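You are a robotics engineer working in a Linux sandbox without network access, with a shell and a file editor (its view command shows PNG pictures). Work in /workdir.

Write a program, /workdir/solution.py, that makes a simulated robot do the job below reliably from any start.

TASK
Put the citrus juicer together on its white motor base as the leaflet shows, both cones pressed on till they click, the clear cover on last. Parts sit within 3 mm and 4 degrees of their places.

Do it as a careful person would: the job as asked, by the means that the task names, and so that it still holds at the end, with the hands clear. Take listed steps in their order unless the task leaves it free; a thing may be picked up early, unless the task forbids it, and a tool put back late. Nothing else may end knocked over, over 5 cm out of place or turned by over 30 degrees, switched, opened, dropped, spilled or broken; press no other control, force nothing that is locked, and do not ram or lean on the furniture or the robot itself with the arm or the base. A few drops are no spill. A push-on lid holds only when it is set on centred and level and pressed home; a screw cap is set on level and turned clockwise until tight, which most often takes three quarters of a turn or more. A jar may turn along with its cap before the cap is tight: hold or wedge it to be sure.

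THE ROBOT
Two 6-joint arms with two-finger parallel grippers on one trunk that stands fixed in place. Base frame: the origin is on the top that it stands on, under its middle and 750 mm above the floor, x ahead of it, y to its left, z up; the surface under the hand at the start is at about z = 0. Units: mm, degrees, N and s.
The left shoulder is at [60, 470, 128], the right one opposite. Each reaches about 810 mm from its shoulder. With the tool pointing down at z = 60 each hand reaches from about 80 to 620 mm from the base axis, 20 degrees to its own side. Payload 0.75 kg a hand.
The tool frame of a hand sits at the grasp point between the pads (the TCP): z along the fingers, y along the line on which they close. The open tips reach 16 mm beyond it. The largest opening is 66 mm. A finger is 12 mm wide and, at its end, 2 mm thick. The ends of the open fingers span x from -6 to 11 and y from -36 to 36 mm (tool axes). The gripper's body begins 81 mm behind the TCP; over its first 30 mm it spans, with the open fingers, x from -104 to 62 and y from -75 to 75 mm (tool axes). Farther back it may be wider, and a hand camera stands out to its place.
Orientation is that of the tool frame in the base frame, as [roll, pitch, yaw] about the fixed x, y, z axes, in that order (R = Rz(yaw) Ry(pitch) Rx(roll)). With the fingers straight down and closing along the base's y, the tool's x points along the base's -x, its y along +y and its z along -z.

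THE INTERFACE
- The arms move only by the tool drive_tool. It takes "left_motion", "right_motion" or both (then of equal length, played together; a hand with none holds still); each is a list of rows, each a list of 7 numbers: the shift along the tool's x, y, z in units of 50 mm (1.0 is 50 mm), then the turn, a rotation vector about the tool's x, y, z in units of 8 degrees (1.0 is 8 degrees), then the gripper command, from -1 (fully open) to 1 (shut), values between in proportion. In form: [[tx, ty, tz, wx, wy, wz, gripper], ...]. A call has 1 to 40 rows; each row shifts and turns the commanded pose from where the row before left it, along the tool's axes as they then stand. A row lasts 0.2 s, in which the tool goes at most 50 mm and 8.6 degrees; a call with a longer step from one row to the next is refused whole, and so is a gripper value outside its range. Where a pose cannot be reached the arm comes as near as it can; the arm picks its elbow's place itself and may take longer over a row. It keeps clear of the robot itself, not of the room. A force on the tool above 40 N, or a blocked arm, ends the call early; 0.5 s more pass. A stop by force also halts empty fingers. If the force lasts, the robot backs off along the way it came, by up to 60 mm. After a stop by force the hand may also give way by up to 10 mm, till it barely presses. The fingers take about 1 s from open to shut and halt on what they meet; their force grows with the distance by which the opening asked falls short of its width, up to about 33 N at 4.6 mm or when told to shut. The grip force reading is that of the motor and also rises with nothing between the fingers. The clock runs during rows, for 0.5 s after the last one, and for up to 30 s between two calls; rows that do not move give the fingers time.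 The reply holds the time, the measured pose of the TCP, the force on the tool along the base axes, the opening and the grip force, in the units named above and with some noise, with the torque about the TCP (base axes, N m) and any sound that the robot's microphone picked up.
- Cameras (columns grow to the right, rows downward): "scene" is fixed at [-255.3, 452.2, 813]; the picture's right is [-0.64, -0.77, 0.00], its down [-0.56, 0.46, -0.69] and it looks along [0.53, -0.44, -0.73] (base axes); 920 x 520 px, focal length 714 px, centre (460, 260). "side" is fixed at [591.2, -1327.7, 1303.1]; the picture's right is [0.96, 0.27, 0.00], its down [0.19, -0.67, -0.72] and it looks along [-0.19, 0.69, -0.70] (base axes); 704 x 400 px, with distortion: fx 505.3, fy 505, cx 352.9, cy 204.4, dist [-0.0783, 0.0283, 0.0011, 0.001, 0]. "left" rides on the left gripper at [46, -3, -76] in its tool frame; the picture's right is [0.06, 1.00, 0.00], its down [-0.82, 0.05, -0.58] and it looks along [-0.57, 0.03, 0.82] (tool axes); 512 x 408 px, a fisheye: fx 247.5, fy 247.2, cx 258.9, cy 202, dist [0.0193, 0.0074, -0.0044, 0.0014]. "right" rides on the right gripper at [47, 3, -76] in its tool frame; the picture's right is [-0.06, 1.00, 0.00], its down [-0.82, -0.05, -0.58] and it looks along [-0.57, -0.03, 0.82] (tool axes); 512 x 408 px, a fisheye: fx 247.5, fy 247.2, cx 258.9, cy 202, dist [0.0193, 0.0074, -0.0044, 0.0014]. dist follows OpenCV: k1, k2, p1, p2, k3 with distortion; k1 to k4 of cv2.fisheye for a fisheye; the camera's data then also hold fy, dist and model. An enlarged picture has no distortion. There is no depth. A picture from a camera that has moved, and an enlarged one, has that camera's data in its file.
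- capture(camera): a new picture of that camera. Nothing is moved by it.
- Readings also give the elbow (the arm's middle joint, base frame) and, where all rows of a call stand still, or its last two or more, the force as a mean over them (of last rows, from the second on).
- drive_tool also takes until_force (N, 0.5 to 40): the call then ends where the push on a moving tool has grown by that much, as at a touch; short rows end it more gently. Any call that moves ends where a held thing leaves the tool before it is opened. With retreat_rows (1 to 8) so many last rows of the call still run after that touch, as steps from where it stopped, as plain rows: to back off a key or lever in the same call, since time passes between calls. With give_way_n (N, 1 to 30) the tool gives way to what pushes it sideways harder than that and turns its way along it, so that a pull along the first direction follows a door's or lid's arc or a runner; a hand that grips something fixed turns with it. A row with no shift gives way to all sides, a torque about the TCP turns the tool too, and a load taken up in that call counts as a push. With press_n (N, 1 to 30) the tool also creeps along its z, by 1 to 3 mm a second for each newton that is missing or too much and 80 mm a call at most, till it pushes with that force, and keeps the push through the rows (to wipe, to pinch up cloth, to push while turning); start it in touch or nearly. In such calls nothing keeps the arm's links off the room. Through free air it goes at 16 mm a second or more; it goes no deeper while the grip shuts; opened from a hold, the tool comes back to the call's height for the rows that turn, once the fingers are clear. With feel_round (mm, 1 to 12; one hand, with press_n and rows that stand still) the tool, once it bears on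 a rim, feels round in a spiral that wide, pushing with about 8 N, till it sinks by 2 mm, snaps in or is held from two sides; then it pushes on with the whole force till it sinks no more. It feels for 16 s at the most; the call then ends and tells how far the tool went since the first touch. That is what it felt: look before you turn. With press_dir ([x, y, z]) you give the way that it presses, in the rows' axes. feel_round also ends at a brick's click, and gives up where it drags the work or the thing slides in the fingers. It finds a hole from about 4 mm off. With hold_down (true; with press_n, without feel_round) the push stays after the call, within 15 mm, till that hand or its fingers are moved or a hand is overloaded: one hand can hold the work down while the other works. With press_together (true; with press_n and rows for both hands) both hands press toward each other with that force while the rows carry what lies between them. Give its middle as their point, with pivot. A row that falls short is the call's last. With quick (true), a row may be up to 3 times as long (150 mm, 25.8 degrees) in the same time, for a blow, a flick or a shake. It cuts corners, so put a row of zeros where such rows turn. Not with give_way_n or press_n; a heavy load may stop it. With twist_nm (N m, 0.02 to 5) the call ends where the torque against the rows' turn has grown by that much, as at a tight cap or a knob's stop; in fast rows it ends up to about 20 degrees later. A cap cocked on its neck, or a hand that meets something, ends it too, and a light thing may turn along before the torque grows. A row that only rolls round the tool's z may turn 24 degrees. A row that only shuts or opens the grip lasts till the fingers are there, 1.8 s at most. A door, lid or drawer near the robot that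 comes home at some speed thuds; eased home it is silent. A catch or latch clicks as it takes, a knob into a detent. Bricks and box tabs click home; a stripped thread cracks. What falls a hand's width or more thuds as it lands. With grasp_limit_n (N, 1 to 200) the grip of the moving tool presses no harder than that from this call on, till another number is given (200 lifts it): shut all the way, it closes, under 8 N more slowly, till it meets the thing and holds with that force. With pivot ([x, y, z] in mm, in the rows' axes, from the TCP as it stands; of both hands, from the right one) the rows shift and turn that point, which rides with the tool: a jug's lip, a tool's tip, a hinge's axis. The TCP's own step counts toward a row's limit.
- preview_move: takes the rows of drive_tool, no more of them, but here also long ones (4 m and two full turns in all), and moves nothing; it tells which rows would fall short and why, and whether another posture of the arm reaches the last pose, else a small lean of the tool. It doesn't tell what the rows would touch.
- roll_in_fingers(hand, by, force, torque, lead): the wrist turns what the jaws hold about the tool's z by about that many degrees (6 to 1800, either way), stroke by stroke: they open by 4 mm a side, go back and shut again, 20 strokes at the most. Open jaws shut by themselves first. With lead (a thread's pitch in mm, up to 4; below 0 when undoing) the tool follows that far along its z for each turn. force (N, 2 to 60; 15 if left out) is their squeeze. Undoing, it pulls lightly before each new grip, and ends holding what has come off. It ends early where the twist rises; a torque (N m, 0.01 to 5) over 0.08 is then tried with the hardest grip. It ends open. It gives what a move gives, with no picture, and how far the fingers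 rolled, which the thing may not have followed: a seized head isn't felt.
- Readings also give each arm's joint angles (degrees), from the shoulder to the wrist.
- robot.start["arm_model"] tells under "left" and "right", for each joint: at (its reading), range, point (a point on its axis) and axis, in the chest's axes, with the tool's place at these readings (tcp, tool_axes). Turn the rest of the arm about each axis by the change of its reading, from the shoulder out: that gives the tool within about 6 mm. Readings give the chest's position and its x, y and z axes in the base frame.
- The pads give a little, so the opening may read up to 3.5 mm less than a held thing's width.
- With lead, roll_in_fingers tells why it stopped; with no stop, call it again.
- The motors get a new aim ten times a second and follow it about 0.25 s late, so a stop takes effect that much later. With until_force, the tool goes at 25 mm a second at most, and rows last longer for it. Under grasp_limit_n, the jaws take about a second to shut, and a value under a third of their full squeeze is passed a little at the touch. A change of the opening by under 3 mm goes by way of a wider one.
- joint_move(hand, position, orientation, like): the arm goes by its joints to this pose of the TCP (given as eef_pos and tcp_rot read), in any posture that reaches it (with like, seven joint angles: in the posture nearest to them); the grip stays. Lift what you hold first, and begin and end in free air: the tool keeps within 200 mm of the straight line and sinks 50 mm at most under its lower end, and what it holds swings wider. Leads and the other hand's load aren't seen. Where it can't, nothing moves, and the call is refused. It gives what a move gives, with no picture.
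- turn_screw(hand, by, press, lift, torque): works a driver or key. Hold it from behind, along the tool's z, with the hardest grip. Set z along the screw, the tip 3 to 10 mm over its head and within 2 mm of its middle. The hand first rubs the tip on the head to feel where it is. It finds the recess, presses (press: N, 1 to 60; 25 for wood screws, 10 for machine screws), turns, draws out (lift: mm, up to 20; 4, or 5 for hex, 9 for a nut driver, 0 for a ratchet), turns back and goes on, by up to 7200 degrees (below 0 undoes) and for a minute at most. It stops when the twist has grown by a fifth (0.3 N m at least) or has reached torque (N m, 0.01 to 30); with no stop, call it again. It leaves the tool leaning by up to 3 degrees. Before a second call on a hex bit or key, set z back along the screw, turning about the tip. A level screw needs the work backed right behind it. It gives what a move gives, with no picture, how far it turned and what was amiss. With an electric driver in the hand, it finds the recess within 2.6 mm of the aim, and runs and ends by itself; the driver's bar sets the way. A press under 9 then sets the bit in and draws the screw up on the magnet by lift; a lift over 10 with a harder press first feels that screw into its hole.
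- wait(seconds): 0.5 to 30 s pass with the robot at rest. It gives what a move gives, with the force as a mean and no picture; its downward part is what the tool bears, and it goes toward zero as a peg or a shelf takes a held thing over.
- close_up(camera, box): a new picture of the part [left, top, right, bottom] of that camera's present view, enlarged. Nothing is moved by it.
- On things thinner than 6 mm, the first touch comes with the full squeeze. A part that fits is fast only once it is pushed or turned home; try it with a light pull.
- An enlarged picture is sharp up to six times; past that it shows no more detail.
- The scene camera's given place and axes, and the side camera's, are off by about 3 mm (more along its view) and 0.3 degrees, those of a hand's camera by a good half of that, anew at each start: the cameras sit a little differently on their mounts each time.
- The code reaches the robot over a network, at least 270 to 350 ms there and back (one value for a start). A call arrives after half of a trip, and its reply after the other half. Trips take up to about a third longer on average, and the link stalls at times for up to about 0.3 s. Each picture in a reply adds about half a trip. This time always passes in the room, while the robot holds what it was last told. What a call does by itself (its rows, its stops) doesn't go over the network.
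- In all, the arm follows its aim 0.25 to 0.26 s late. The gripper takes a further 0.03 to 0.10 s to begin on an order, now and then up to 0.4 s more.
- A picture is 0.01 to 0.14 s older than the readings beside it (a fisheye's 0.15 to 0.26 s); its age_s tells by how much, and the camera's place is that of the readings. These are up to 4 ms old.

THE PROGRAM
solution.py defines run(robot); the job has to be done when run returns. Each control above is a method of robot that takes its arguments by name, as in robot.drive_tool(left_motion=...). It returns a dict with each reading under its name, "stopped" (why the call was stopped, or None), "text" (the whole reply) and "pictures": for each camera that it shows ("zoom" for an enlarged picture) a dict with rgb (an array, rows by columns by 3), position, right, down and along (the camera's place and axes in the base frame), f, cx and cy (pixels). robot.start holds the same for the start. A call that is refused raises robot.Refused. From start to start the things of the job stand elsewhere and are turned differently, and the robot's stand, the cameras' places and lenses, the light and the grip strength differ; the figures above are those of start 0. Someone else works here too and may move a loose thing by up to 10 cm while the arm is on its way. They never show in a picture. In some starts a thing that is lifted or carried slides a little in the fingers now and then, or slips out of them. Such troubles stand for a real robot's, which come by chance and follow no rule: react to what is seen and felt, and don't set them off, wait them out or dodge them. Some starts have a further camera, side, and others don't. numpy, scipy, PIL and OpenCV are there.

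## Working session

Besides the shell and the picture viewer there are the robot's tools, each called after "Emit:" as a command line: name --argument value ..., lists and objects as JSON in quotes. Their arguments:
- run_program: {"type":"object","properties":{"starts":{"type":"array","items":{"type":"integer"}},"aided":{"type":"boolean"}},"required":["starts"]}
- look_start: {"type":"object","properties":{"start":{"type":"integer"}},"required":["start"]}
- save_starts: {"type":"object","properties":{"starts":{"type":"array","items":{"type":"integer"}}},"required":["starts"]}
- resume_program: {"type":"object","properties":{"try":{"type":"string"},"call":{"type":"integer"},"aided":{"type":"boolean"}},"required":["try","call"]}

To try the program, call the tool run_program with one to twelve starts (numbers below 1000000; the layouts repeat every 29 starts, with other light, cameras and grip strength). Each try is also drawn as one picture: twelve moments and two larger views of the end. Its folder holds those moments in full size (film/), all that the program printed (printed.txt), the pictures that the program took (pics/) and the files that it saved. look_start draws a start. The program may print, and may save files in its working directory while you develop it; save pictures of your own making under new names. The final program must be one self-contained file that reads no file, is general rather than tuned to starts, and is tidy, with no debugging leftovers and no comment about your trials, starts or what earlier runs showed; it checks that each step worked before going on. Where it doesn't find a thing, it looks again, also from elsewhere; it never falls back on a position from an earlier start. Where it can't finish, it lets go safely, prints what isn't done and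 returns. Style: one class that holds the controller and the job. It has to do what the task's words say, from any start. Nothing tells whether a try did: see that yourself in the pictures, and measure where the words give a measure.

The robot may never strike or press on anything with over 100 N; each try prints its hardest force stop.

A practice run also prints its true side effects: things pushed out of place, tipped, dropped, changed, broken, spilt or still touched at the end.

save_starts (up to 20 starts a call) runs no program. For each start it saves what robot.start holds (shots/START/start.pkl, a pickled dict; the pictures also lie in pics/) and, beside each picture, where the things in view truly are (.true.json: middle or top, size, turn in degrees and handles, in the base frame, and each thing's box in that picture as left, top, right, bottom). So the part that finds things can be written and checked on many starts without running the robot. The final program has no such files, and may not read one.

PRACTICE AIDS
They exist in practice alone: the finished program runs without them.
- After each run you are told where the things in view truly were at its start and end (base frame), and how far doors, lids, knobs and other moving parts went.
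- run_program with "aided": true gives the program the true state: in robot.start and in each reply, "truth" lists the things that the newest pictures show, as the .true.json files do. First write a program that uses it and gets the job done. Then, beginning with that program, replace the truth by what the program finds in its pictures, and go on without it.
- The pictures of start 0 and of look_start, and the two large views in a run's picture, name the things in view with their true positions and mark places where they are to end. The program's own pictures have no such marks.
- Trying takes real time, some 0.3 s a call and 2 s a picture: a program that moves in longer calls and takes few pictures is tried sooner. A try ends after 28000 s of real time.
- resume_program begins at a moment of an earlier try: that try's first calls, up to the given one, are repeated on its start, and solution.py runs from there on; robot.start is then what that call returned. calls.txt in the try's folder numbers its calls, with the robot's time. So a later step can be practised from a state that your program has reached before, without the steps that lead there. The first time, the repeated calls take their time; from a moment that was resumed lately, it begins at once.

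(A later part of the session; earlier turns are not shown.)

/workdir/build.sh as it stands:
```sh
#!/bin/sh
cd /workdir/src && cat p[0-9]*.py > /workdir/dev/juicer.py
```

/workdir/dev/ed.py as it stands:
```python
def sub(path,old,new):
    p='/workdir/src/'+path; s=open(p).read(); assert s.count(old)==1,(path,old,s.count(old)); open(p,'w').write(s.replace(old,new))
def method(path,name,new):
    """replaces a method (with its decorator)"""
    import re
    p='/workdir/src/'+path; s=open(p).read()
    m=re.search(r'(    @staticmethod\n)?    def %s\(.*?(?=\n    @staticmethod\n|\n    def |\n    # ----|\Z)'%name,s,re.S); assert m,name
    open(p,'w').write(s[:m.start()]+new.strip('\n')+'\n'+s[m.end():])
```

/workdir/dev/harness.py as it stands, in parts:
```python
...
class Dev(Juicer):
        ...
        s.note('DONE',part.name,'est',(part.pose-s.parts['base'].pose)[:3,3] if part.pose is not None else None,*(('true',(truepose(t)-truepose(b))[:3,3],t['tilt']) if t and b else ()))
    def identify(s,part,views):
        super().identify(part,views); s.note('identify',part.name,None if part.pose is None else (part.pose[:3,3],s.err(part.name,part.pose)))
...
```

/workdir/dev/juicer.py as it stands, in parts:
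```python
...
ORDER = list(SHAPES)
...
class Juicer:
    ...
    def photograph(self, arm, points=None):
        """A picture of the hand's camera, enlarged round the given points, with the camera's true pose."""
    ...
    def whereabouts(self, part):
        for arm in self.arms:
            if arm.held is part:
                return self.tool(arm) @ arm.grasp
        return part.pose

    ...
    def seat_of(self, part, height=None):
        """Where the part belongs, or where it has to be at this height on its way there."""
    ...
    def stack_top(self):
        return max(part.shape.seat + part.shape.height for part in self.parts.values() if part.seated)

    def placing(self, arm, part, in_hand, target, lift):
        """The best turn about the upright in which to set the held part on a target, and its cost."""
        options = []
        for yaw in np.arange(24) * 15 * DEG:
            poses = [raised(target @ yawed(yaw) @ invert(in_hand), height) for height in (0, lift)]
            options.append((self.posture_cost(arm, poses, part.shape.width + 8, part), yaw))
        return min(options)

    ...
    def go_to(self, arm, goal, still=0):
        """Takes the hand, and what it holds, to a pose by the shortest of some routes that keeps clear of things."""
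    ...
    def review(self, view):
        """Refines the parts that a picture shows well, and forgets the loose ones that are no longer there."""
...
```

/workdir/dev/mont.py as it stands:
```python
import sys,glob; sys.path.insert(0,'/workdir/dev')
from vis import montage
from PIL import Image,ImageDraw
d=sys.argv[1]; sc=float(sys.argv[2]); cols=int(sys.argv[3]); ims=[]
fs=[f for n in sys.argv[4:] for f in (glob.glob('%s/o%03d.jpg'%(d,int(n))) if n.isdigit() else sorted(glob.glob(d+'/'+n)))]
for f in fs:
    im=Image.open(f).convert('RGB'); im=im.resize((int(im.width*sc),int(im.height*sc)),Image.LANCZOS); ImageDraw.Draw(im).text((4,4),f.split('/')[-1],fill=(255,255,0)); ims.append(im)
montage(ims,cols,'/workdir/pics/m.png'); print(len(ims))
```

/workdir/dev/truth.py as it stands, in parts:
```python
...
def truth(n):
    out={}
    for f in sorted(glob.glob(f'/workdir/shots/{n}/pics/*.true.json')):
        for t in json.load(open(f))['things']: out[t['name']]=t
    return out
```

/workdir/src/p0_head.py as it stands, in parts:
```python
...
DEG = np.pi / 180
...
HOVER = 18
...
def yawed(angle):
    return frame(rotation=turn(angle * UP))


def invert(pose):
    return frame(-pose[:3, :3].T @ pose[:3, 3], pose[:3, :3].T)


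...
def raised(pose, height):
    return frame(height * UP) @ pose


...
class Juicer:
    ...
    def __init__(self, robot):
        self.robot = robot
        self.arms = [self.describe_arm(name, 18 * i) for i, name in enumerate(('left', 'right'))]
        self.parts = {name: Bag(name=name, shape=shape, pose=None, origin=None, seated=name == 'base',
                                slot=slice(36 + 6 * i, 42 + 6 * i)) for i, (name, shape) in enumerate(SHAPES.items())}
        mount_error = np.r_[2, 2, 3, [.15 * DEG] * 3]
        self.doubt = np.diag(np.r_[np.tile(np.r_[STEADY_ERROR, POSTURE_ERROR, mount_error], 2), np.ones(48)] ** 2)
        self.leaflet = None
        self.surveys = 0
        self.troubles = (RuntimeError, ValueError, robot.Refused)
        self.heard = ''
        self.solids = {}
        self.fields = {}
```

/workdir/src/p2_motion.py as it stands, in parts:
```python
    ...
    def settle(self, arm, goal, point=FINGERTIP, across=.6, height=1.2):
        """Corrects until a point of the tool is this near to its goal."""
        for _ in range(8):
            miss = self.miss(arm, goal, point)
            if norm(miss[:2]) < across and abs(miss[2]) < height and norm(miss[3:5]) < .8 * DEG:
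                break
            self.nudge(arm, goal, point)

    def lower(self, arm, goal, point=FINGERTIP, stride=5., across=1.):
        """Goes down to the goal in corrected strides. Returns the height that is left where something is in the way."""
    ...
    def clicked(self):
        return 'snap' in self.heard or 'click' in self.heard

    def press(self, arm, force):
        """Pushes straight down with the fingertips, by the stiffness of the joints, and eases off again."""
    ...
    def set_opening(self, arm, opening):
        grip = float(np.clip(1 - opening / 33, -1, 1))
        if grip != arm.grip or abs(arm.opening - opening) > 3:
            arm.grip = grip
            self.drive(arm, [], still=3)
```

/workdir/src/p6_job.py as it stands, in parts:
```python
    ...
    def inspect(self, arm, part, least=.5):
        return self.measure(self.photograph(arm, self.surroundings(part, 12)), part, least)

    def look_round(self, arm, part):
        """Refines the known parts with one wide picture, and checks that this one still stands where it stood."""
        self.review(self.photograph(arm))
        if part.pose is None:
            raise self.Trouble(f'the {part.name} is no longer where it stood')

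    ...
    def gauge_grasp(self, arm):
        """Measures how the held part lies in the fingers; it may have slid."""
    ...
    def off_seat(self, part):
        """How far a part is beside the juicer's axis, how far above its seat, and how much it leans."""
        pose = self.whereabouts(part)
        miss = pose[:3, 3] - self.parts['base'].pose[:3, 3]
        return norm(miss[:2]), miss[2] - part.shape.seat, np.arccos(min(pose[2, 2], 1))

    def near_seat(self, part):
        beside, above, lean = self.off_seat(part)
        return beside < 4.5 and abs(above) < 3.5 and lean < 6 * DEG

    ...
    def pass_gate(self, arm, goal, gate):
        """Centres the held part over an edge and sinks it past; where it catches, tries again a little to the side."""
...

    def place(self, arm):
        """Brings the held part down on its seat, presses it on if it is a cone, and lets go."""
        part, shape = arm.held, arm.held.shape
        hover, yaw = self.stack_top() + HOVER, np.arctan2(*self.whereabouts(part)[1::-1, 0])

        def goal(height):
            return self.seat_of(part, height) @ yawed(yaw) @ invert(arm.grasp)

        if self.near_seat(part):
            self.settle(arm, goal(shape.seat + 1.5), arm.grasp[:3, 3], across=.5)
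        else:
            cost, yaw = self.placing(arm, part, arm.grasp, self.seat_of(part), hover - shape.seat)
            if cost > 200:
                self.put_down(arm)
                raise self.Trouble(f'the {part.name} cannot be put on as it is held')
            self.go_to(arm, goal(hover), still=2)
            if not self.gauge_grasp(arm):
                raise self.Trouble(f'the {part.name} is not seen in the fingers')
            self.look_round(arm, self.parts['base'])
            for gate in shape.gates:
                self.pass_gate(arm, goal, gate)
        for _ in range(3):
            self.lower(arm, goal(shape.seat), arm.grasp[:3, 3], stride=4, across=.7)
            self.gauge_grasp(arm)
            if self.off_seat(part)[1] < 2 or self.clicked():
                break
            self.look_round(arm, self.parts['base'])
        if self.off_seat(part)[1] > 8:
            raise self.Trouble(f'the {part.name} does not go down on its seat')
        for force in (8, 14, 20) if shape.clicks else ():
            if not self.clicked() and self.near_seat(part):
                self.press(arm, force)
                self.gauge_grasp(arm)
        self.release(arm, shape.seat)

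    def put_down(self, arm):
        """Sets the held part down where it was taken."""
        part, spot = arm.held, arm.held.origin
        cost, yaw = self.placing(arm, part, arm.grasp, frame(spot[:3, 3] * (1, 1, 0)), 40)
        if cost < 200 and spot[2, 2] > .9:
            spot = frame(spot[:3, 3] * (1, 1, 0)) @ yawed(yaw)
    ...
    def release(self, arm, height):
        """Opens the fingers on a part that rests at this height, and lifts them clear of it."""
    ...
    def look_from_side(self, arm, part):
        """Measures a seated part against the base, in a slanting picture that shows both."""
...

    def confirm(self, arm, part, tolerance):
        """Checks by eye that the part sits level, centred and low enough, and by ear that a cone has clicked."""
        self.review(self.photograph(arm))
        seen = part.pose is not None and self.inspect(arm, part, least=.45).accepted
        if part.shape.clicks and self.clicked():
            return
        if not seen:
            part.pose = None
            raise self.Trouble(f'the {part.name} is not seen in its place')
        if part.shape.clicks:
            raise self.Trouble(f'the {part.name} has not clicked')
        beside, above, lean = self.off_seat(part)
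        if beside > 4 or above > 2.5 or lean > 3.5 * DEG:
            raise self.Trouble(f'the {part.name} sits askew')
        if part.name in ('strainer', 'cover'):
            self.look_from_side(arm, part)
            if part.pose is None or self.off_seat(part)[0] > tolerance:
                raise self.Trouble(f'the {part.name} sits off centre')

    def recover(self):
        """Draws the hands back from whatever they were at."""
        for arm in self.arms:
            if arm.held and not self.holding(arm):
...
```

```bash
cd /workdir && cat > /tmp/e.py <<'E'
import sys; sys.path.insert(0,'/workdir/dev')
from ed import *
method('p6_job.py','place','''
    def place(self, arm):
        """Brings the held part down on its seat, presses it on if it is a cone, and lets go."""
        part, shape, base = arm.held, arm.held.shape, self.parts['base']
        hover, yaw = self.stack_top() + HOVER, np.arctan2(*self.whereabouts(part)[1::-1, 0])

        def goal(height):
            return self.seat_of(part, height) @ yawed(yaw) @ invert(arm.grasp)

        if not self.near_seat(part):
            cost, yaw = self.placing(arm, part, arm.grasp, self.seat_of(part), hover - shape.seat)
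            if cost > 200:
                self.put_down(arm)
                raise self.Trouble(f'the {part.name} cannot be put on as it is held')
            self.go_to(arm, goal(hover), still=2)
            if not self.gauge_grasp(arm):
                raise self.Trouble(f'the {part.name} is not seen in the fingers')
            self.look_round(arm, base)
            for gate in shape.gates:
                self.pass_gate(arm, goal, gate)
        elif not shape.clicks:
            for _ in range(2):
                self.settle(arm, raised(goal(shape.seat), 3.5), arm.grasp[:3, 3], across=.5)
                self.gauge_grasp(arm)
        for _ in range(3):
            self.lower(arm, goal(shape.seat), arm.grasp[:3, 3], stride=4, across=.7)
            if shape.clicks and not self.clicked():
                self.press(arm, 3)
            self.gauge_grasp(arm)
            if self.off_seat(part)[1] < 2 or self.clicked():
                break
            self.look_round(arm, base)
        if self.off_seat(part)[1] > 8:
            raise self.Trouble(f'the {part.name} does not go down on its seat')
        for force in (8, 13, 18) if shape.clicks else ():
            if not self.clicked() and self.near_seat(part):
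                self.press(arm, force)
                self.gauge_grasp(arm)
                part.presses += 1
        self.release(arm, shape.seat)
''')
method('p6_job.py','confirm','''
    def confirm(self, arm, part, tolerance):
        """Checks by eye that the part sits level, centred and low enough, and by ear that a cone has clicked."""
        self.review(self.photograph(arm))
        seen = part.pose is not None and self.inspect(arm, part, least=.45).accepted
        if part.shape.clicks and self.clicked():
            return
        if not seen:
            part.pose = None
            raise self.Trouble(f'the {part.name} is not seen in its place')
        beside, above, lean = self.off_seat(part)
        if beside > 4 or above > 2.5 or lean > 3.5 * DEG:
            raise self.Trouble(f'the {part.name} sits askew')
        if part.shape.clicks:
            if part.presses < 6 or above > .7:
                raise self.Trouble(f'the {part.name} has not clicked')
            print(f'The {part.name} is pressed down to its seat, but no click was heard.')
        if part.name == 'cover':
            self.look_from_side(arm, part)
            if part.pose is None or self.off_seat(part)[0] > tolerance:
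                raise self.Trouble(f'the {part.name} sits off centre')
''')
sub('p0_head.py',"""pose=None, origin=None, seated=name == 'base',
""","""pose=None, origin=None, seated=name == 'base', presses=0,
""")
E
python3 /tmp/e.py; ./build.sh; grep -h "gauge.*cone\|gauge.*cover\|gauge spindle\|gauge jug" runs/026*/log.txt | cut -c1-170; awk '/DONE large/{f=1} f' runs/026_start46/log.txt | grep -v nudge | cut -c1-150 | tail -32
```

```text
[35 93s]   gauge spindle True share 0.99 n 90 change(tool) [-1.3 -0.6 -0.1 -0.2 -0.6  0.1] opening 8.5 err [ 2.4 -2.7  0.5] tilt 0.4/1
[37 98s]   gauge spindle True share 0.96 n 80 change(tool) [ 0.  -0.1  0.3  0.   0.3 -0. ] opening 8.5 err [ 3.8 -1.2  1.6] tilt 0.3/0
[51 117s]   gauge spindle True share 0.73 n 61 change(tool) [-2.4 -0.5  0.   0.4 -1.6 -0. ] opening 8.5 err [ 4.2 -0.1  1.1] tilt 1.6/1
[71 158s]   gauge jug True share 0.75 n 178 change(tool) [-0.3 -0.2  0.2  0.2 -0.1 -0.1] opening 17.5 err [ 0.2 -1.7  0.8] tilt 0.4/0 yaw 2
[73 164s]   gauge jug True share 0.70 n 166 change(tool) [ 0.1  0.   0.  -0.   0.1  0. ] opening 17.5 err [ 2.1 -1.4  3. ] tilt 0.3/1 yaw 2
[114 219s]   gauge jug True share 0.64 n 130 change(tool) [ 0.1 -0.2 -0.1  0.3 -0.3 -0.1] opening 17.0 err [ 1.5 -1.7  0.9] tilt 0.5/0 yaw 6
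[221 416s]   gauge small cone True share 0.65 n 66 change(tool) [-0.3 -0.1  0.2  0.4 -0.4  0. ] opening 39.0 err [ 0.5 -1.5 -0.3] tilt 0.7/0
[223 425s]   gauge small cone True share 0.72 n 73 change(tool) [-0.4 -0.3  0.4  0.5  0.  -0. ] opening 39.0 err [ 2.4 -1.6  0.9] tilt 0.9/0
[240 449s]   gauge small cone True share 0.67 n 70 change(tool) [ 0.1  0.   0.  -0.1  0.3 -0. ] opening 39.0 err [ 1.9 -1.2 -0.5] tilt 0.4/0
[261 493s]   gauge large cone True share 0.84 n 101 change(tool) [-0.4  1.   0.2  0.6 -0.3 -0.3] opening 56.8 err [ 0.9 -1.4 -0. ] tilt 0.8/0
[263 500s]   gauge large cone True share 0.77 n 94 change(tool) [ 0.   0.   0.2 -0.2 -0.1  0.1] opening 56.8 err [ 2.5 -1.8  1.4] tilt 0.5/1
[280 524s]   gauge large cone True share 0.80 n 90 change(tool) [-0.   0.   0.  -0.1 -0.   0.1] opening 56.8 err [ 2.5 -2.1  0.8] tilt 0.1/1
[303 564s]   gauge cover True share 1.00 n 119 change(tool) [-0.5 -0.9  0.6  0.2  0.   0.1] opening 22.0 err [ 2.  -1.9 -0.4] tilt 0.3/0
[305 572s]   gauge cover True share 0.97 n 115 change(tool) [ 0.5  2.2  6.8 -1.7 -0.5  0.3] opening 22.5 err [ 3.  -0.9  3.3] tilt 1.9/2
[317 590s]   gauge cover True share 0.97 n 113 change(tool) [ 0.3  0.1 -0.  -0.1  0.2 -0. ] opening 22.5 err [ 2.7 -0.8  0.4] tilt 0.1/0
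[34 88s]   gauge spindle True share 0.95 n 78 change(tool) [ 0.6  0.3 -0.2  0.2  0.1 -0. ] opening 8.7 err [ 2.1 -0.6  0.2] tilt 0.8/1
[36 93s]   gauge spindle True share 0.88 n 73 change(tool) [ 0.1  0.1 -0.3 -0.1 -0.1 -0. ] opening 8.7 err [0.9 1.7 1. ] tilt 0.3/1
[54 116s]   gauge spindle True share 0.75 n 60 change(tool) [ 0.7  0.9 -2.8 -0.6 -0.8  0.1] opening 8.7 err [-0.1  0.5  2.7] tilt 0.9/0
[59 121s]   gauge spindle True share 0.68 n 54 change(tool) [ 1.3  0.5 -0.  -0.3  1.1  0. ] opening 8.7 err [-0.5 -0.9  2.5] tilt 1.0/2
[64 127s]   gauge spindle True share 0.61 n 54 change(tool) [ 1.8  0.3 -0.3 -0.3  1.5 -0. ] opening 8.8 err [-1.6 -1.   2.9] tilt 1.5/2
[85 162s]   gauge jug True share 0.92 n 170 change(tool) [ 1.  -0.6 -0.5  0.1 -0.2 -0. ] opening 17.8 err [1.6 1.3 0.7] tilt 0.7/1 yaw -2
[87 169s]   gauge jug True share 0.92 n 175 change(tool) [-0. -0. -0.  0. -0. -0.] opening 17.8 err [0.  1.2 1.2] tilt 0.4/0 yaw -2
[109 198s]   gauge jug True share 0.92 n 160 change(tool) [-0.1 -0.  -0.   0.  -0.2 -0. ] opening 17.7 err [0.5 1.  0.5] tilt 0.2/0 yaw -2
[295 517s]   gauge small cone True share 0.73 n 74 change(tool) [-0.3 -0.1  0.1  0.6 -0.  -0. ] opening 37.4 err [-2.3 -1.5 -0.5] tilt 0.7/0
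[297 526s]   gauge small cone True share 0.79 n 81 change(tool) [ 0.  -0.2  0.1  0.4 -0.1 -0. ] opening 37.4 err [-0.1  0.5 -0. ] tilt 0.3/1
[308 540s]   gauge small cone True share 0.76 n 74 change(tool) [ 0.  -0.   0.   0.1  0.  -0. ] opening 37.4 err [-0.1 -0.5  0.3] tilt 0.3/1
[327 574s]   gauge large cone True share 0.96 n 80 change(tool) [ 0.2  1.   0.3  0.4 -0.3 -0.2] opening 55.7 err [ 1.3 -2.5 -0.6] tilt 0.7/1
[329 580s]   gauge large cone True share 0.93 n 78 change(tool) [-0.1  0.   0.1 -0.3 -0.6  0.1] opening 55.8 err [-0.5  0.2  0.1] tilt 0.9/1
[353 611s]   gauge large cone True share 0.84 n 69 change(tool) [ 0.1  0.  -0.6  0.2  0.  -0. ] opening 55.7 err [-0.5 -1.1  1.1] tilt 0.9/3
[368 629s]   gauge large cone True share 0.89 n 74 change(tool) [ 0.1  0.  -0.2  0.  -0.3 -0. ] opening 55.7 err [ 0.1 -1.9  1.8] tilt 0.6/3
[380 644s]   gauge large cone True share 0.93 n 76 change(tool) [-0.2 -0.   0.3 -0.3  0.5  0.1] opening 55.7 err [-0.6 -0.2  1.6] tilt 0.5/2
[399 675s]   gauge cover True share 1.00 n 125 change(tool) [-0.1  0.4 -0.6  0.1 -0.1  0. ] opening 22.3 err [-3.5 -1.   0.7] tilt 0.4/0
[401 684s]   gauge cover True share 1.00 n 125 change(tool) [ 0.  -0.1 -0.1  0.1  0.1  0. ] opening 22.3 err [-0.1 -0.5  0.2] tilt 0.2/0
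[409 696s]   gauge cover True share 1.00 n 125 change(tool) [ 0.  0. -0. -0.  0. -0.] opening 22.3 err [-0.1  0.  -0. ] tilt 0.4/0
[284 529s] DONE large cone est [ -0.2   0.9 124.6] true [ -1.   0. 125.] 0
[284 529s] checkpoint cover
[284 529s] plan cover right lean 10 cost 0.1 q [ 15.1 -13.1 133.7   1.8  49.   -3.3] 0.8s
[287 541s]   r measure base share 0.62 n 47 seen 0.7 surp 1.0 NO shift [-1.5 -1.2 -1.  -0.   0.   0.2] err [ 0.6 -1.8  0. ] tilt 0.0/0
[287 541s]   r measure cover share 0.99 n 93 seen 0.9 surp 1.7 OK shift [-1.2 -0.5 -1.  -0.   0.1  0.5] err [ 0.8 -1.8 -0.1] tilt 0.0/0
[289 544s]   r measure cover share 1.00 n 146 seen 0.9 surp 2.4 OK shift [-0.5  0.4 -1.3 -0.2  0.2 -0.1] err [ 1.1 -1.6 -0.2] tilt 0.0/0
[294 551s]   r measure cover share 1.00 n 154 seen 0.8 surp 1.6 OK shift [ 0.1  0.4 -0.5 -0.1  0.2 -0.1] err [ 1.4 -1.3 -0.2] tilt 0.0/0
[303 564s]   gauge cover True share 1.00 n 119 change(tool) [-0.5 -0.9  0.6  0.2  0.   0.1] opening 22.0 err [ 2.  -1.9 -0.4] tilt 0.3/0
[305 572s]   gauge cover True share 0.97 n 115 change(tool) [ 0.5  2.2  6.8 -1.7 -0.5  0.3] opening 22.5 err [ 3.  -0.9  3.3] tilt 1.9/2
[306 572s]   r measure strainer share 0.81 n 183 seen 1.0 surp 1.3 OK shift [ 0.6 -0.4  0.7  0.1 -0.1  0. ] err [ 1.4 -1.1  0. ] tilt 0.0/0
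[306 572s]   r measure sweep share 0.64 n 9 seen 1.0 surp 0.1 NO shift [-0.1 -0.  -0.   0.  -0.  -0. ] err [ 2.  -0.7 -0.4] tilt 0.1/0 yaw 0
[306 572s]   r measure large cone share 0.83 n 40 seen 1.0 surp 0.4 OK shift [ 0.1 -0.1 -0.1  0.1  0.  -0. ] err [ 1.6 -0.8 -0.4] tilt 0.2/0
[313 586s]   gate 122 calls 7 [243.4 -46.8 116.6]
[317 590s]   gauge cover True share 0.97 n 113 change(tool) [ 0.3  0.1 -0.  -0.1  0.2 -0. ] opening 22.5 err [ 2.7 -0.8  0.4] tilt 0.1/0
[317 590s]   release cover [-0.  -0.2  0.7]
[321 597s]   r measure strainer share 0.64 n 175 seen 1.0 surp 1.2 NO shift [-0.1  0.3  0.7  0.1  0.   0. ] err [ 1.4 -1.1  0. ] tilt 0.0/0
[321 597s]   r measure sweep share 0.57 n 8 seen 1.0 surp 0.1 NO shift [ 0.   0.   0.   0.   0.  -0.2] err [ 2.  -0.7 -0.4] tilt 0.1/0 yaw 0
[321 597s]   r measure large cone share 0.80 n 49 seen 1.0 surp 0.6 OK shift [-0.   0.3  0.3  0.1  0.1  0. ] err [ 1.6 -0.6 -0.4] tilt 0.2/0
[321 597s]   r measure cover share 0.96 n 147 seen 0.9 surp 1.0 OK shift [-1.5 -0.   0.4  0.1  0.3  0. ] err [ 1.6 -0.8 -0. ] tilt 0.2/0
[322 597s]   r measure cover share 0.95 n 146 seen 0.9 surp 0.4 OK shift [-0.2  0.   0.  -0.   0.1  0. ] err [ 1.5 -0.8 -0. ] tilt 0.3/0
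[324 602s]   r measure base share 0.75 n 130 seen 1.0 surp 1.5 OK shift [-0.5  0.8  1.2  0.1  0.1 -0.1] err [ 0.8 -1.6  0.1] tilt 0.0/0
[324 602s]   r measure jug share 0.11 n 4 seen 1.0 surp 0.3 NO shift [-0.1 -0.3 -0.   0.  -0.   0.1] err [ 1.9 -1.1  0.1] tilt 0.3/0 yaw 6
[324 602s]   r measure strainer share 0.74 n 265 seen 1.0 surp 1.6 OK shift [-0.5 -0.5  0.7  0.1  0.1 -0. ] err [ 1.2 -1.4  0. ] tilt 0.1/0
[324 602s]   r measure sweep share 0.78 n 18 seen 1.0 surp 0.5 OK shift [-0.1 -0.2 -0.2  0.1 -0.  -0.7] err [ 1.9 -1.  -0.5] tilt 0.0/0 yaw -0
[324 602s]   r measure large cone share 0.80 n 69 seen 1.0 surp 0.4 OK shift [-0.2  0.1 -0.1  0.1  0.  -0. ] err [ 1.7 -0.8 -0.4] tilt 0.2/0
[324 602s]   r measure cover share 0.60 n 140 seen 1.0 surp 0.5 NO shift [-0.   0.2  0.2  0.1  0.   0. ] err [ 1.5 -0.8 -0.3] tilt 0.0/0
[324 602s] DONE cover est [ -1.2  -0.2 115.7] true [ -2.  -1. 116.] 0
```

```bash
cd /workdir && cat > /tmp/e.py <<'E'
import sys; sys.path.insert(0,'/workdir/dev')
from ed import *
sub('p6_job.py',"if self.off_seat(part)[1] < 2 or self.clicked():","if self.near_seat(part) or self.clicked():")
E
python3 /tmp/e.py; ./build.sh; cat >> dev/harness.py <<'E'
class Dropper(Dev):
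    """practice only: lets go of parts on their way, to try the recovery"""
    drops={}; until=None
    def follow(s,arm,path,still=0):
        if arm.held and arm.held.name in s.drops and len(path)>12:
            k=int(s.drops.pop(arm.held.name)*len(path)); super().follow(arm,path[:k])
            s.note('!!','drop',arm.held.name,s.whereabouts(arm.held)[:3,3])
            s.set_opening(arm,arm.held.shape.width+14); s.set_opening(arm,0); path=path[k:]
        super().follow(arm,path,still)
    def install(s,part):
        if s.until and ORDER.index(part.name)>ORDER.index(s.until): return
        super().install(part)
    def note(s,*w):
        super().note(*w)
        if w[0]=='identify' and s.surveys>1:
            t=s.robot.truth.get(w[1]); print('  identify',w[1:],{k:t[k] for k in ('centre','tilt','yaw')})
E
cat > solution.py <<'E'
import sys,os; sys.path.insert(0,'/workdir/dev')
from harness import *
def run(robot):
    s=Dropper(robot); s.verbose=2
    k=int(os.getcwd().split('start')[-1].split('/')[0]) if 'start' in os.getcwd() else int(robot.start['left_eef_pos'][0]*10)
    print(os.getcwd())
    s.drops,s.until=[({'spindle':.45},'spindle'),({'spindle':.7},'spindle'),({'jug':.5,'strainer':.5},'strainer'),({'sweep':.8,'small cone':.5,'large cone':.5,'cover':.5},None)][k%4]
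    print(s.drops); s.run()
E
```

```text
(no output)
```

Emit:
run_program --starts '[52,53,54,55]' --aided true

```text
start 52: the program ran to its end; ended at 134 s after 57 calls; force stops 0; side effects: none; picture: runs/027_start52/film.png
truly, at the start (base frame, mm): juicer motor base middle [167.0, -41.0, 29.0], turned 83.0 degrees; drive spindle middle [307.0, -153.0, 48.0], turned 108.0 degrees; juicer jug middle [198.0, 149.0, 30.0], turned 170.0 degrees; pulp strainer middle [173.0, -220.0, 11.0], turned 98.0 degrees; pulp sweep middle [411.0, 273.0, 8.0], turned 4.0 degrees; juicer cover middle [278.0, -401.0, 40.0], turned -123.0 degrees; small juicing cone middle [387.0, -112.0, 17.0], turned -41.0 degrees; large juicing cone middle [360.0, 44.0, 24.0], turned 86.0 degrees; leaflet middle [540.0, -9.0, 133.0], turned -90.0 degrees; mill spring middle [218.0, 370.0, 8.0], turned 90.0 degrees; pepper mill knob middle [298.0, 390.0, 9.0], turned 90.0 degrees; pepper mill foot middle [213.0, 443.0, 10.0], turned 90.0 degrees; pepper grinder ring middle [313.0, 465.0, 7.0], turned 90.0 degrees; pepper mill body middle [233.0, 530.0, 44.0], turned 90.0 degrees; pepper mill head middle [333.0, 553.0, 17.0], turned -90.0 degrees
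truly, at the end (base frame, mm): juicer motor base middle [167.0, -41.0, 29.0], turned 83.0 degrees; drive spindle middle [167.0, -42.0, 60.0], turned 57.0 degrees; juicer jug middle [198.0, 149.0, 30.0], turned 170.0 degrees; pulp strainer middle [173.0, -220.0, 11.0], turned 98.0 degrees; pulp sweep middle [411.0, 273.0, 8.0], turned 4.0 degrees; juicer cover middle [278.0, -401.0, 40.0], turned -123.0 degrees; small juicing cone middle [387.0, -112.0, 17.0], turned -41.0 degrees; large juicing cone middle [360.0, 44.0, 24.0], turned 86.0 degrees; pepper mill body middle [233.0, 530.0, 44.0], turned 90.0 degrees; pepper grinder ring middle [313.0, 465.0, 7.0], turned 90.0 degrees; pepper mill knob middle [298.0, 390.0, 9.0], turned 90.0 degrees; pepper mill head middle [333.0, 553.0, 17.0], turned -90.0 degrees; pepper mill foot middle [213.0, 443.0, 10.0], turned 90.0 degrees; mill spring middle [218.0, 370.0, 8.0], turned 90.0 degrees; pepper grinder shaft middle [348.0, 645.0, 69.0], turned -90.0 degrees; salt grinder shaft middle [348.0, 705.0, 69.0], turned -90.0 degrees
/workdir/runs/027_start52
{'spindle': 0.45}
[37 94s] !! drop spindle [226.3 -67.6 106. ]
[40 101s] TROUBLE the spindle is not between the fingers
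  identify ('spindle', (array([547.2, 193.5,  12.4]), 'err [380.2 235.5 -27.6] tilt 95.6/95')) {'centre': [167.0, -42.0, 60.0], 'tilt': 95, 'yaw': 57.0}
[57 134s] TROUBLE no hand can bring the spindle to its place
[57 134s] TROUBLE no hand can bring the spindle to its place
[57 134s] TROUBLE no hand can bring the spindle to its place
[57 134s] TROUBLE no hand can bring the spindle to its place
[57 134s] TROUBLE no hand can bring the spindle to its place
[57 134s] TROUBLE no hand can bring the spindle to its place
[57 134s] TROUBLE no hand can bring the spindle to its place
Not in place: spindle, jug, strainer, sweep, small cone, large cone, cover; no hand can bring the spindle to its place.

start 53: the program ran to its end; ended at 1538 s after 419 calls; force stops 0; side effects: none; picture: runs/027_start53/film.png
truly, at the start (base frame, mm): juicer motor base middle [273.0, -4.0, 29.0], turned -91.0 degrees; drive spindle middle [386.0, -18.0, 48.0], turned 118.0 degrees; juicer jug middle [284.0, 183.0, 30.0], turned 169.0 degrees; pulp strainer middle [241.0, -193.0, 11.0], turned 74.0 degrees; pulp sweep middle [490.0, 338.0, 8.0], turned 54.0 degrees; juicer cover middle [244.0, -381.0, 40.0], turned 149.0 degrees; small juicing cone middle [380.0, -281.0, 17.0], turned 144.0 degrees; large juicing cone middle [400.0, 88.0, 24.0], turned 90.0 degrees; leaflet middle [583.0, 27.0, 133.0], turned -98.0 degrees; mill spring middle [268.0, 420.0, 8.0], turned 90.0 degrees; pepper mill knob middle [348.0, 440.0, 9.0], turned 90.0 degrees; pepper mill foot middle [263.0, 493.0, 10.0], turned 90.0 degrees; pepper grinder ring middle [363.0, 515.0, 7.0], turned 90.0 degrees
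truly, at the end (base frame, mm): juicer motor base middle [273.0, -4.0, 29.0], turned -91.0 degrees; drive spindle middle [290.0, -4.0, 100.0], turned 120.0 degrees; juicer jug middle [284.0, 183.0, 30.0], turned 169.0 degrees; pulp strainer middle [241.0, -193.0, 11.0], turned 74.0 degrees; pulp sweep middle [490.0, 338.0, 8.0], turned 54.0 degrees; juicer cover middle [244.0, -381.0, 40.0], turned 149.0 degrees; small juicing cone middle [380.0, -281.0, 17.0], turned 144.0 degrees; large juicing cone middle [400.0, 88.0, 24.0], turned 90.0 degrees; pepper mill knob middle [348.0, 440.0, 9.0], turned 90.0 degrees; mill spring middle [268.0, 420.0, 8.0], turned 90.0 degrees; pepper mill body middle [283.0, 580.0, 44.0], turned 90.0 degrees; pepper mill foot middle [263.0, 493.0, 10.0], turned 90.0 degrees; pepper grinder ring middle [363.0, 515.0, 7.0], turned 90.0 degrees; pepper mill head middle [383.0, 603.0, 17.0], turned -90.0 degrees; pepper grinder shaft middle [398.0, 695.0, 69.0], turned -90.0 degrees; spinach cannelloni middle [212.0, -672.0, 22.0], turned -91.0 degrees
90.0, -4.0, 100.0], 'tilt': 0, 'yaw': 120.0}
[105 299s] TROUBLE the spindle is not to be found
  identify ('spindle', None) {'centre': [290.0, -4.0, 100.0], 'tilt': 0, 'yaw': 120.0}
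  identify ('spindle', None) {'centre': [290.0, -4.0, 100.0], 'tilt': 0, 'yaw': 120.0}
  identify ('spindle', None) {'centre': [290.0, -4.0, 100.0], 'tilt': 0, 'yaw': 120.0}
  identify ('spindle', None) {'centre': [290.0, -4.0, 100.0], 'tilt': 0, 'yaw': 120.0}
[161 522s] TROUBLE the spindle is not to be found
  identify ('spindle', None) {'centre': [290.0, -4.0, 100.0], 'tilt': 0, 'yaw': 120.0}
  identify ('spindle', None) {'centre': [290.0, -4.0, 100.0], 'tilt': 0, 'yaw': 120.0}
  identify ('spindle', None) {'centre': [290.0, -4.0, 100.0], 'tilt': 0, 'yaw': 120.0}
  identify ('spindle', None) {'centre': [290.0, -4.0, 100.0], 'tilt': 0, 'yaw': 120.0}
[217 744s] TROUBLE the spindle is not to be found
  identify ('spindle', None) {'centre': [290.0, -4.0, 100.0], 'tilt': 0, 'yaw': 120.0}
  identify ('spindle', (array([ 297. , -129.2,   12.3]), 'err [   7.  -125.2  -39.7] tilt 96.4/0')) {'centre': [290.0, -4.0, 100.0], 'tilt': 0, 'yaw': 120.0}
[249 893s] TROUBLE the spindle is no longer where it stood
  identify ('spindle', None) {'centre': [290.0, -4.0, 100.0], 'tilt': 0, 'yaw': 120.0}
  identify ('spindle', None) {'centre': [290.0, -4.0, 100.0], 'tilt': 0, 'yaw': 120.0}
  identify ('spindle', None) {'centre': [290.0, -4.0, 100.0], 'tilt': 0, 'yaw': 120.0}
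  identify ('spindle', None) {'centre': [290.0, -4.0, 100.0], 'tilt': 0, 'yaw': 120.0}
[307 1094s] TROUBLE the spindle is not to be found
  identify ('spindle', None) {'centre': [290.0, -4.0, 100.0], 'tilt': 0, 'yaw': 120.0}
  identify ('spindle', None) {'centre': [290.0, -4.0, 100.0], 'tilt': 0, 'yaw': 120.0}
  identify ('spindle', None) {'centre': [290.0, -4.0, 100.0], 'tilt': 0, 'yaw': 120.0}
  identify ('spindle', None) {'centre': [290.0, -4.0, 100.0], 'tilt': 0, 'yaw': 120.0}
[363 1316s] TROUBLE the spindle is not to be found
  identify ('spindle', None) {'centre': [290.0, -4.0, 100.0], 'tilt': 0, 'yaw': 120.0}
  identify ('spindle', None) {'centre': [290.0, -4.0, 100.0], 'tilt': 0, 'yaw': 120.0}
  identify ('spindle', None) {'centre': [290.0, -4.0, 100.0], 'tilt': 0, 'yaw': 120.0}
  identify ('spindle', None) {'centre': [290.0, -4.0, 100.0], 'tilt': 0, 'yaw': 120.0}
[419 1538s] TROUBLE the spindle is not to be found
Not in place: spindle, jug, strainer, sweep, small cone, large cone, cover; the spindle is not to be found.

start 54: the program ran to its end; ended at 458 s after 231 calls; force stops 0; side effects: juicer jug was dropped, not set down; juicer strainer was dropped, not set down; picture: runs/027_start54/film.png
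truly, at the start (base frame, mm): juicer motor base middle [252.0, -12.0, 29.0], turned -96.0 degrees; drive spindle middle [382.0, -77.0, 48.0], turned 69.0 degrees; juicer jug middle [278.0, 163.0, 30.0], turned -166.0 degrees; pulp strainer middle [251.0, -219.0, 11.0], turned -103.0 degrees; pulp sweep middle [296.0, 333.0, 8.0], turned -94.0 degrees; juicer cover middle [230.0, -419.0, 40.0], turned 159.0 degrees; small juicing cone middle [376.0, -280.0, 17.0], turned -71.0 degrees; large juicing cone middle [411.0, 88.0, 24.0], turned 103.0 degrees; spinach cannelloni middle [212.0, -672.0, 22.0], turned -91.0 degrees; spinach cannelloni middle [212.0, -734.0, 22.0], turned -88.0 degrees; mill spring middle [268.0, 420.0, 8.0], turned 90.0 degrees; pepper mill knob middle [348.0, 440.0, 9.0], turned 90.0 degrees; pasta board middle [143.0, -734.0, 5.0], turned -90.0 degrees; pepper mill foot middle [263.0, 493.0, 10.0], turned 90.0 degrees; plain cannelloni middle [74.0, -672.0, 22.0], turned -88.0 degrees; pepper grinder ring middle [363.0, 515.0, 7.0], turned 90.0 degrees
truly, at the end (base frame, mm): juicer motor base middle [252.0, -12.0, 29.0], turned -96.0 degrees; drive spindle middle [251.0, -12.0, 86.0], turned 86.0 degrees; juicer jug middle [267.0, -14.0, 82.0], turned 174.0 degrees; pulp strainer middle [251.0, -13.0, 111.0], turned -89.0 degrees; pulp sweep middle [296.0, 333.0, 8.0], turned -94.0 degrees; juicer cover middle [230.0, -419.0, 40.0], turned 159.0 degrees; small juicing cone middle [376.0, -280.0, 17.0], turned -71.0 degrees; large juicing cone middle [411.0, 88.0, 24.0], turned 103.0 degrees; pepper mill knob middle [348.0, 440.0, 9.0], turned 90.0 degrees; mill spring middle [268.0, 420.0, 8.0], turned 90.0 degrees; pepper mill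 body middle [283.0, 580.0, 44.0], turned 90.0 degrees; pepper mill foot middle [263.0, 493.0, 10.0], turned 90.0 degrees; pepper grinder ring middle [363.0, 515.0, 7.0], turned 90.0 degrees; pepper mill head middle [383.0, 603.0, 17.0], turned -90.0 degrees; spinach cannelloni middle [212.0, -672.0, 22.0], turned -91.0 degrees; pepper grinder shaft middle [398.0, 695.0, 69.0], turned -90.0 degrees
/workdir/runs/027_start54
{'jug': 0.5, 'strainer': 0.5}
[74 153s] !! drop jug [267.7 126.  144.2]
[75 155s] !! drive_tool None ['heard: thud']
[77 160s] TROUBLE the jug is not between the fingers
  identify ('jug', (array([267.7, 124.7,   0. ]), 'err [ 0.4 -0.2  0. ] tilt 0.0/0 yaw 2')) {'centre': [283.0, 128.0, 30.0], 'tilt': 0, 'yaw': -169.0}
[159 319s] !! drop strainer [ 275.2 -154.9  148.8]
[160 321s] !! drive_tool None ['heard: thud']
[162 326s] TROUBLE the strainer is not between the fingers
  identify ('strainer', (array([ 274.9, -155.7,   -0. ]), 'err [ 3.9  1.3 -0. ] tilt 0.0/0')) {'centre': [271.0, -157.0, 11.0], 'tilt': 0, 'yaw': -101.0}

start 55: the program ran to its end; ended at 1108 s after 543 calls; force stops 0; side effects: none; picture: runs/027_start55/film.png
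truly, at the start (base frame, mm): juicer motor base middle [206.0, -37.0, 29.0], turned -85.0 degrees; drive spindle middle [310.0, -132.0, 48.0], turned 112.0 degrees; juicer jug middle [298.0, 126.0, 30.0], turned 175.0 degrees; pulp strainer middle [174.0, -229.0, 11.0], turned 86.0 degrees; pulp sweep middle [338.0, 268.0, 8.0], turned 96.0 degrees; juicer cover middle [251.0, -418.0, 40.0], turned -170.0 degrees; small juicing cone middle [304.0, -232.0, 17.0], turned 92.0 degrees; large juicing cone middle [332.0, 20.0, 24.0], turned 98.0 degrees; leaflet middle [511.0, -85.0, 133.0], turned -94.0 degrees; mill spring middle [218.0, 370.0, 8.0], turned 90.0 degrees; pepper mill knob middle [298.0, 390.0, 9.0], turned 90.0 degrees; pepper mill foot middle [213.0, 443.0, 10.0], turned 90.0 degrees; pepper grinder ring middle [313.0, 465.0, 7.0], turned 90.0 degrees; pepper mill body middle [233.0, 530.0, 44.0], turned 90.0 degrees
truly, at the end (base frame, mm): juicer motor base middle [206.0, -37.0, 29.0], turned -85.0 degrees; drive spindle middle [207.0, -38.0, 86.0], turned 129.0 degrees; juicer jug middle [221.0, -45.0, 82.0], turned 154.0 degrees; pulp strainer middle [207.0, -39.0, 111.0], turned 59.0 degrees; pulp sweep middle [218.0, -34.0, 112.0], turned 20.0 degrees; juicer cover middle [206.0, -39.0, 156.0], turned -163.0 degrees; small juicing cone middle [207.0, -38.0, 139.0], turned 120.0 degrees; large juicing cone middle [207.0, -38.0, 149.0], turned 90.0 degrees; pepper mill body middle [233.0, 530.0, 44.0], turned 90.0 degrees; pepper grinder ring middle [313.0, 465.0, 7.0], turned 90.0 degrees; pepper mill knob middle [298.0, 390.0, 9.0], turned 90.0 degrees; pepper mill foot middle [213.0, 443.0, 10.0], turned 90.0 degrees; pepper mill head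 middle [333.0, 553.0, 17.0], turned -90.0 degrees; mill spring middle [218.0, 370.0, 8.0], turned 90.0 degrees; pepper grinder shaft middle [348.0, 645.0, 69.0], turned -90.0 degrees; salt grinder shaft middle [348.0, 705.0, 69.0], turned -90.0 degrees
/workdir/runs/027_start55
{'sweep': 0.8, 'small cone': 0.5, 'large cone': 0.5, 'cover': 0.5}
[161 328s] !! drop sweep [209.1 -33.9 224.3]
[162 331s] !! drive_tool None ['heard: thud']
[164 335s] TROUBLE the sweep is not between the fingers
  identify ('sweep', None) {'centre': [218.0, -33.0, 112.0], 'tilt': 0, 'yaw': 19.0}
  identify ('sweep', None) {'centre': [218.0, -33.0, 112.0], 'tilt': 0, 'yaw': 19.0}
  identify ('sweep', (array([208.9, -36. , 104.2]), 'err [2.3 0.9 0.2] tilt 1.1/0 yaw -0')) {'centre': [218.0, -33.0, 112.0], 'tilt': 0, 'yaw': 19.0}
[266 550s] !! drop small cone [ 300.3 -203.6  134.9]
[267 551s] !! drive_tool None ['heard: thud']
[269 557s] TROUBLE the small cone is not between the fingers
  identify ('small cone', (array([ 300.8, -204.5,   -0. ]), 'err [ 1.8 -0.5 -0. ] tilt 0.0/0')) {'centre': [299.0, -204.0, 17.0], 'tilt': 0, 'yaw': 95.0}
[314 654s] !! drive_tool None ['heard: snap']
[339 707s] !! drop large cone [307.9   5.8 139.1]
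[340 709s] !! drive_tool None ['heard: thud']
[342 714s] TROUBLE the large cone is not between the fingers
  identify ('large cone', (array([253.4, 106.7,  -0. ]), 'err [ 2.4  0.7 -0. ] tilt 0.0/0')) {'centre': [251.0, 106.0, 24.0], 'tilt': 0, 'yaw': 114.0}
[404 838s] !! drive_tool None ['heard: snap']
[424 876s] !! drop cover [ 314.5 -180.5  163.4]
[425 878s] !! drive_tool None ['heard: thud']
[427 884s] TROUBLE the cover is not between the fingers
  identify ('cover', (array([ 320.2, -176.9,   -0. ]), 'err [ 2.2  1.1 -0. ] tilt 0.0/0')) {'centre': [318.0, -178.0, 40.0], 'tilt': 0, 'yaw': 173.0}
[476 986s] TROUBLE the cover sits off centre
[515 1050s] TROUBLE the cover sits off centre
```

```bash
cd /workdir && ls runs/027_start52/o0[45]*; grep "spindle" runs/027_start52/log.txt | tail -8 | cut -c1-160; python3 dev/mont.py runs/027_start52 0.8 3 'o04[3-9].jpg' 'o05*.jpg'
```

```text
runs/027_start52/o044.jpg
runs/027_start52/o046.jpg
runs/027_start52/o048.jpg
runs/027_start52/o052.jpg
runs/027_start52/o054.jpg
runs/027_start52/o056.jpg
[57 134s] identify spindle (array([547.2, 193.5,  12.4]), 'err [380.2 235.5 -27.6] tilt 95.6/95')
[57 134s] TROUBLE no hand can bring the spindle to its place
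[57 134s] TROUBLE no hand can bring the spindle to its place
[57 134s] TROUBLE no hand can bring the spindle to its place
[57 134s] TROUBLE no hand can bring the spindle to its place
[57 134s] TROUBLE no hand can bring the spindle to its place
[57 134s] TROUBLE no hand can bring the spindle to its place
[57 134s] TROUBLE no hand can bring the spindle to its place
6
```

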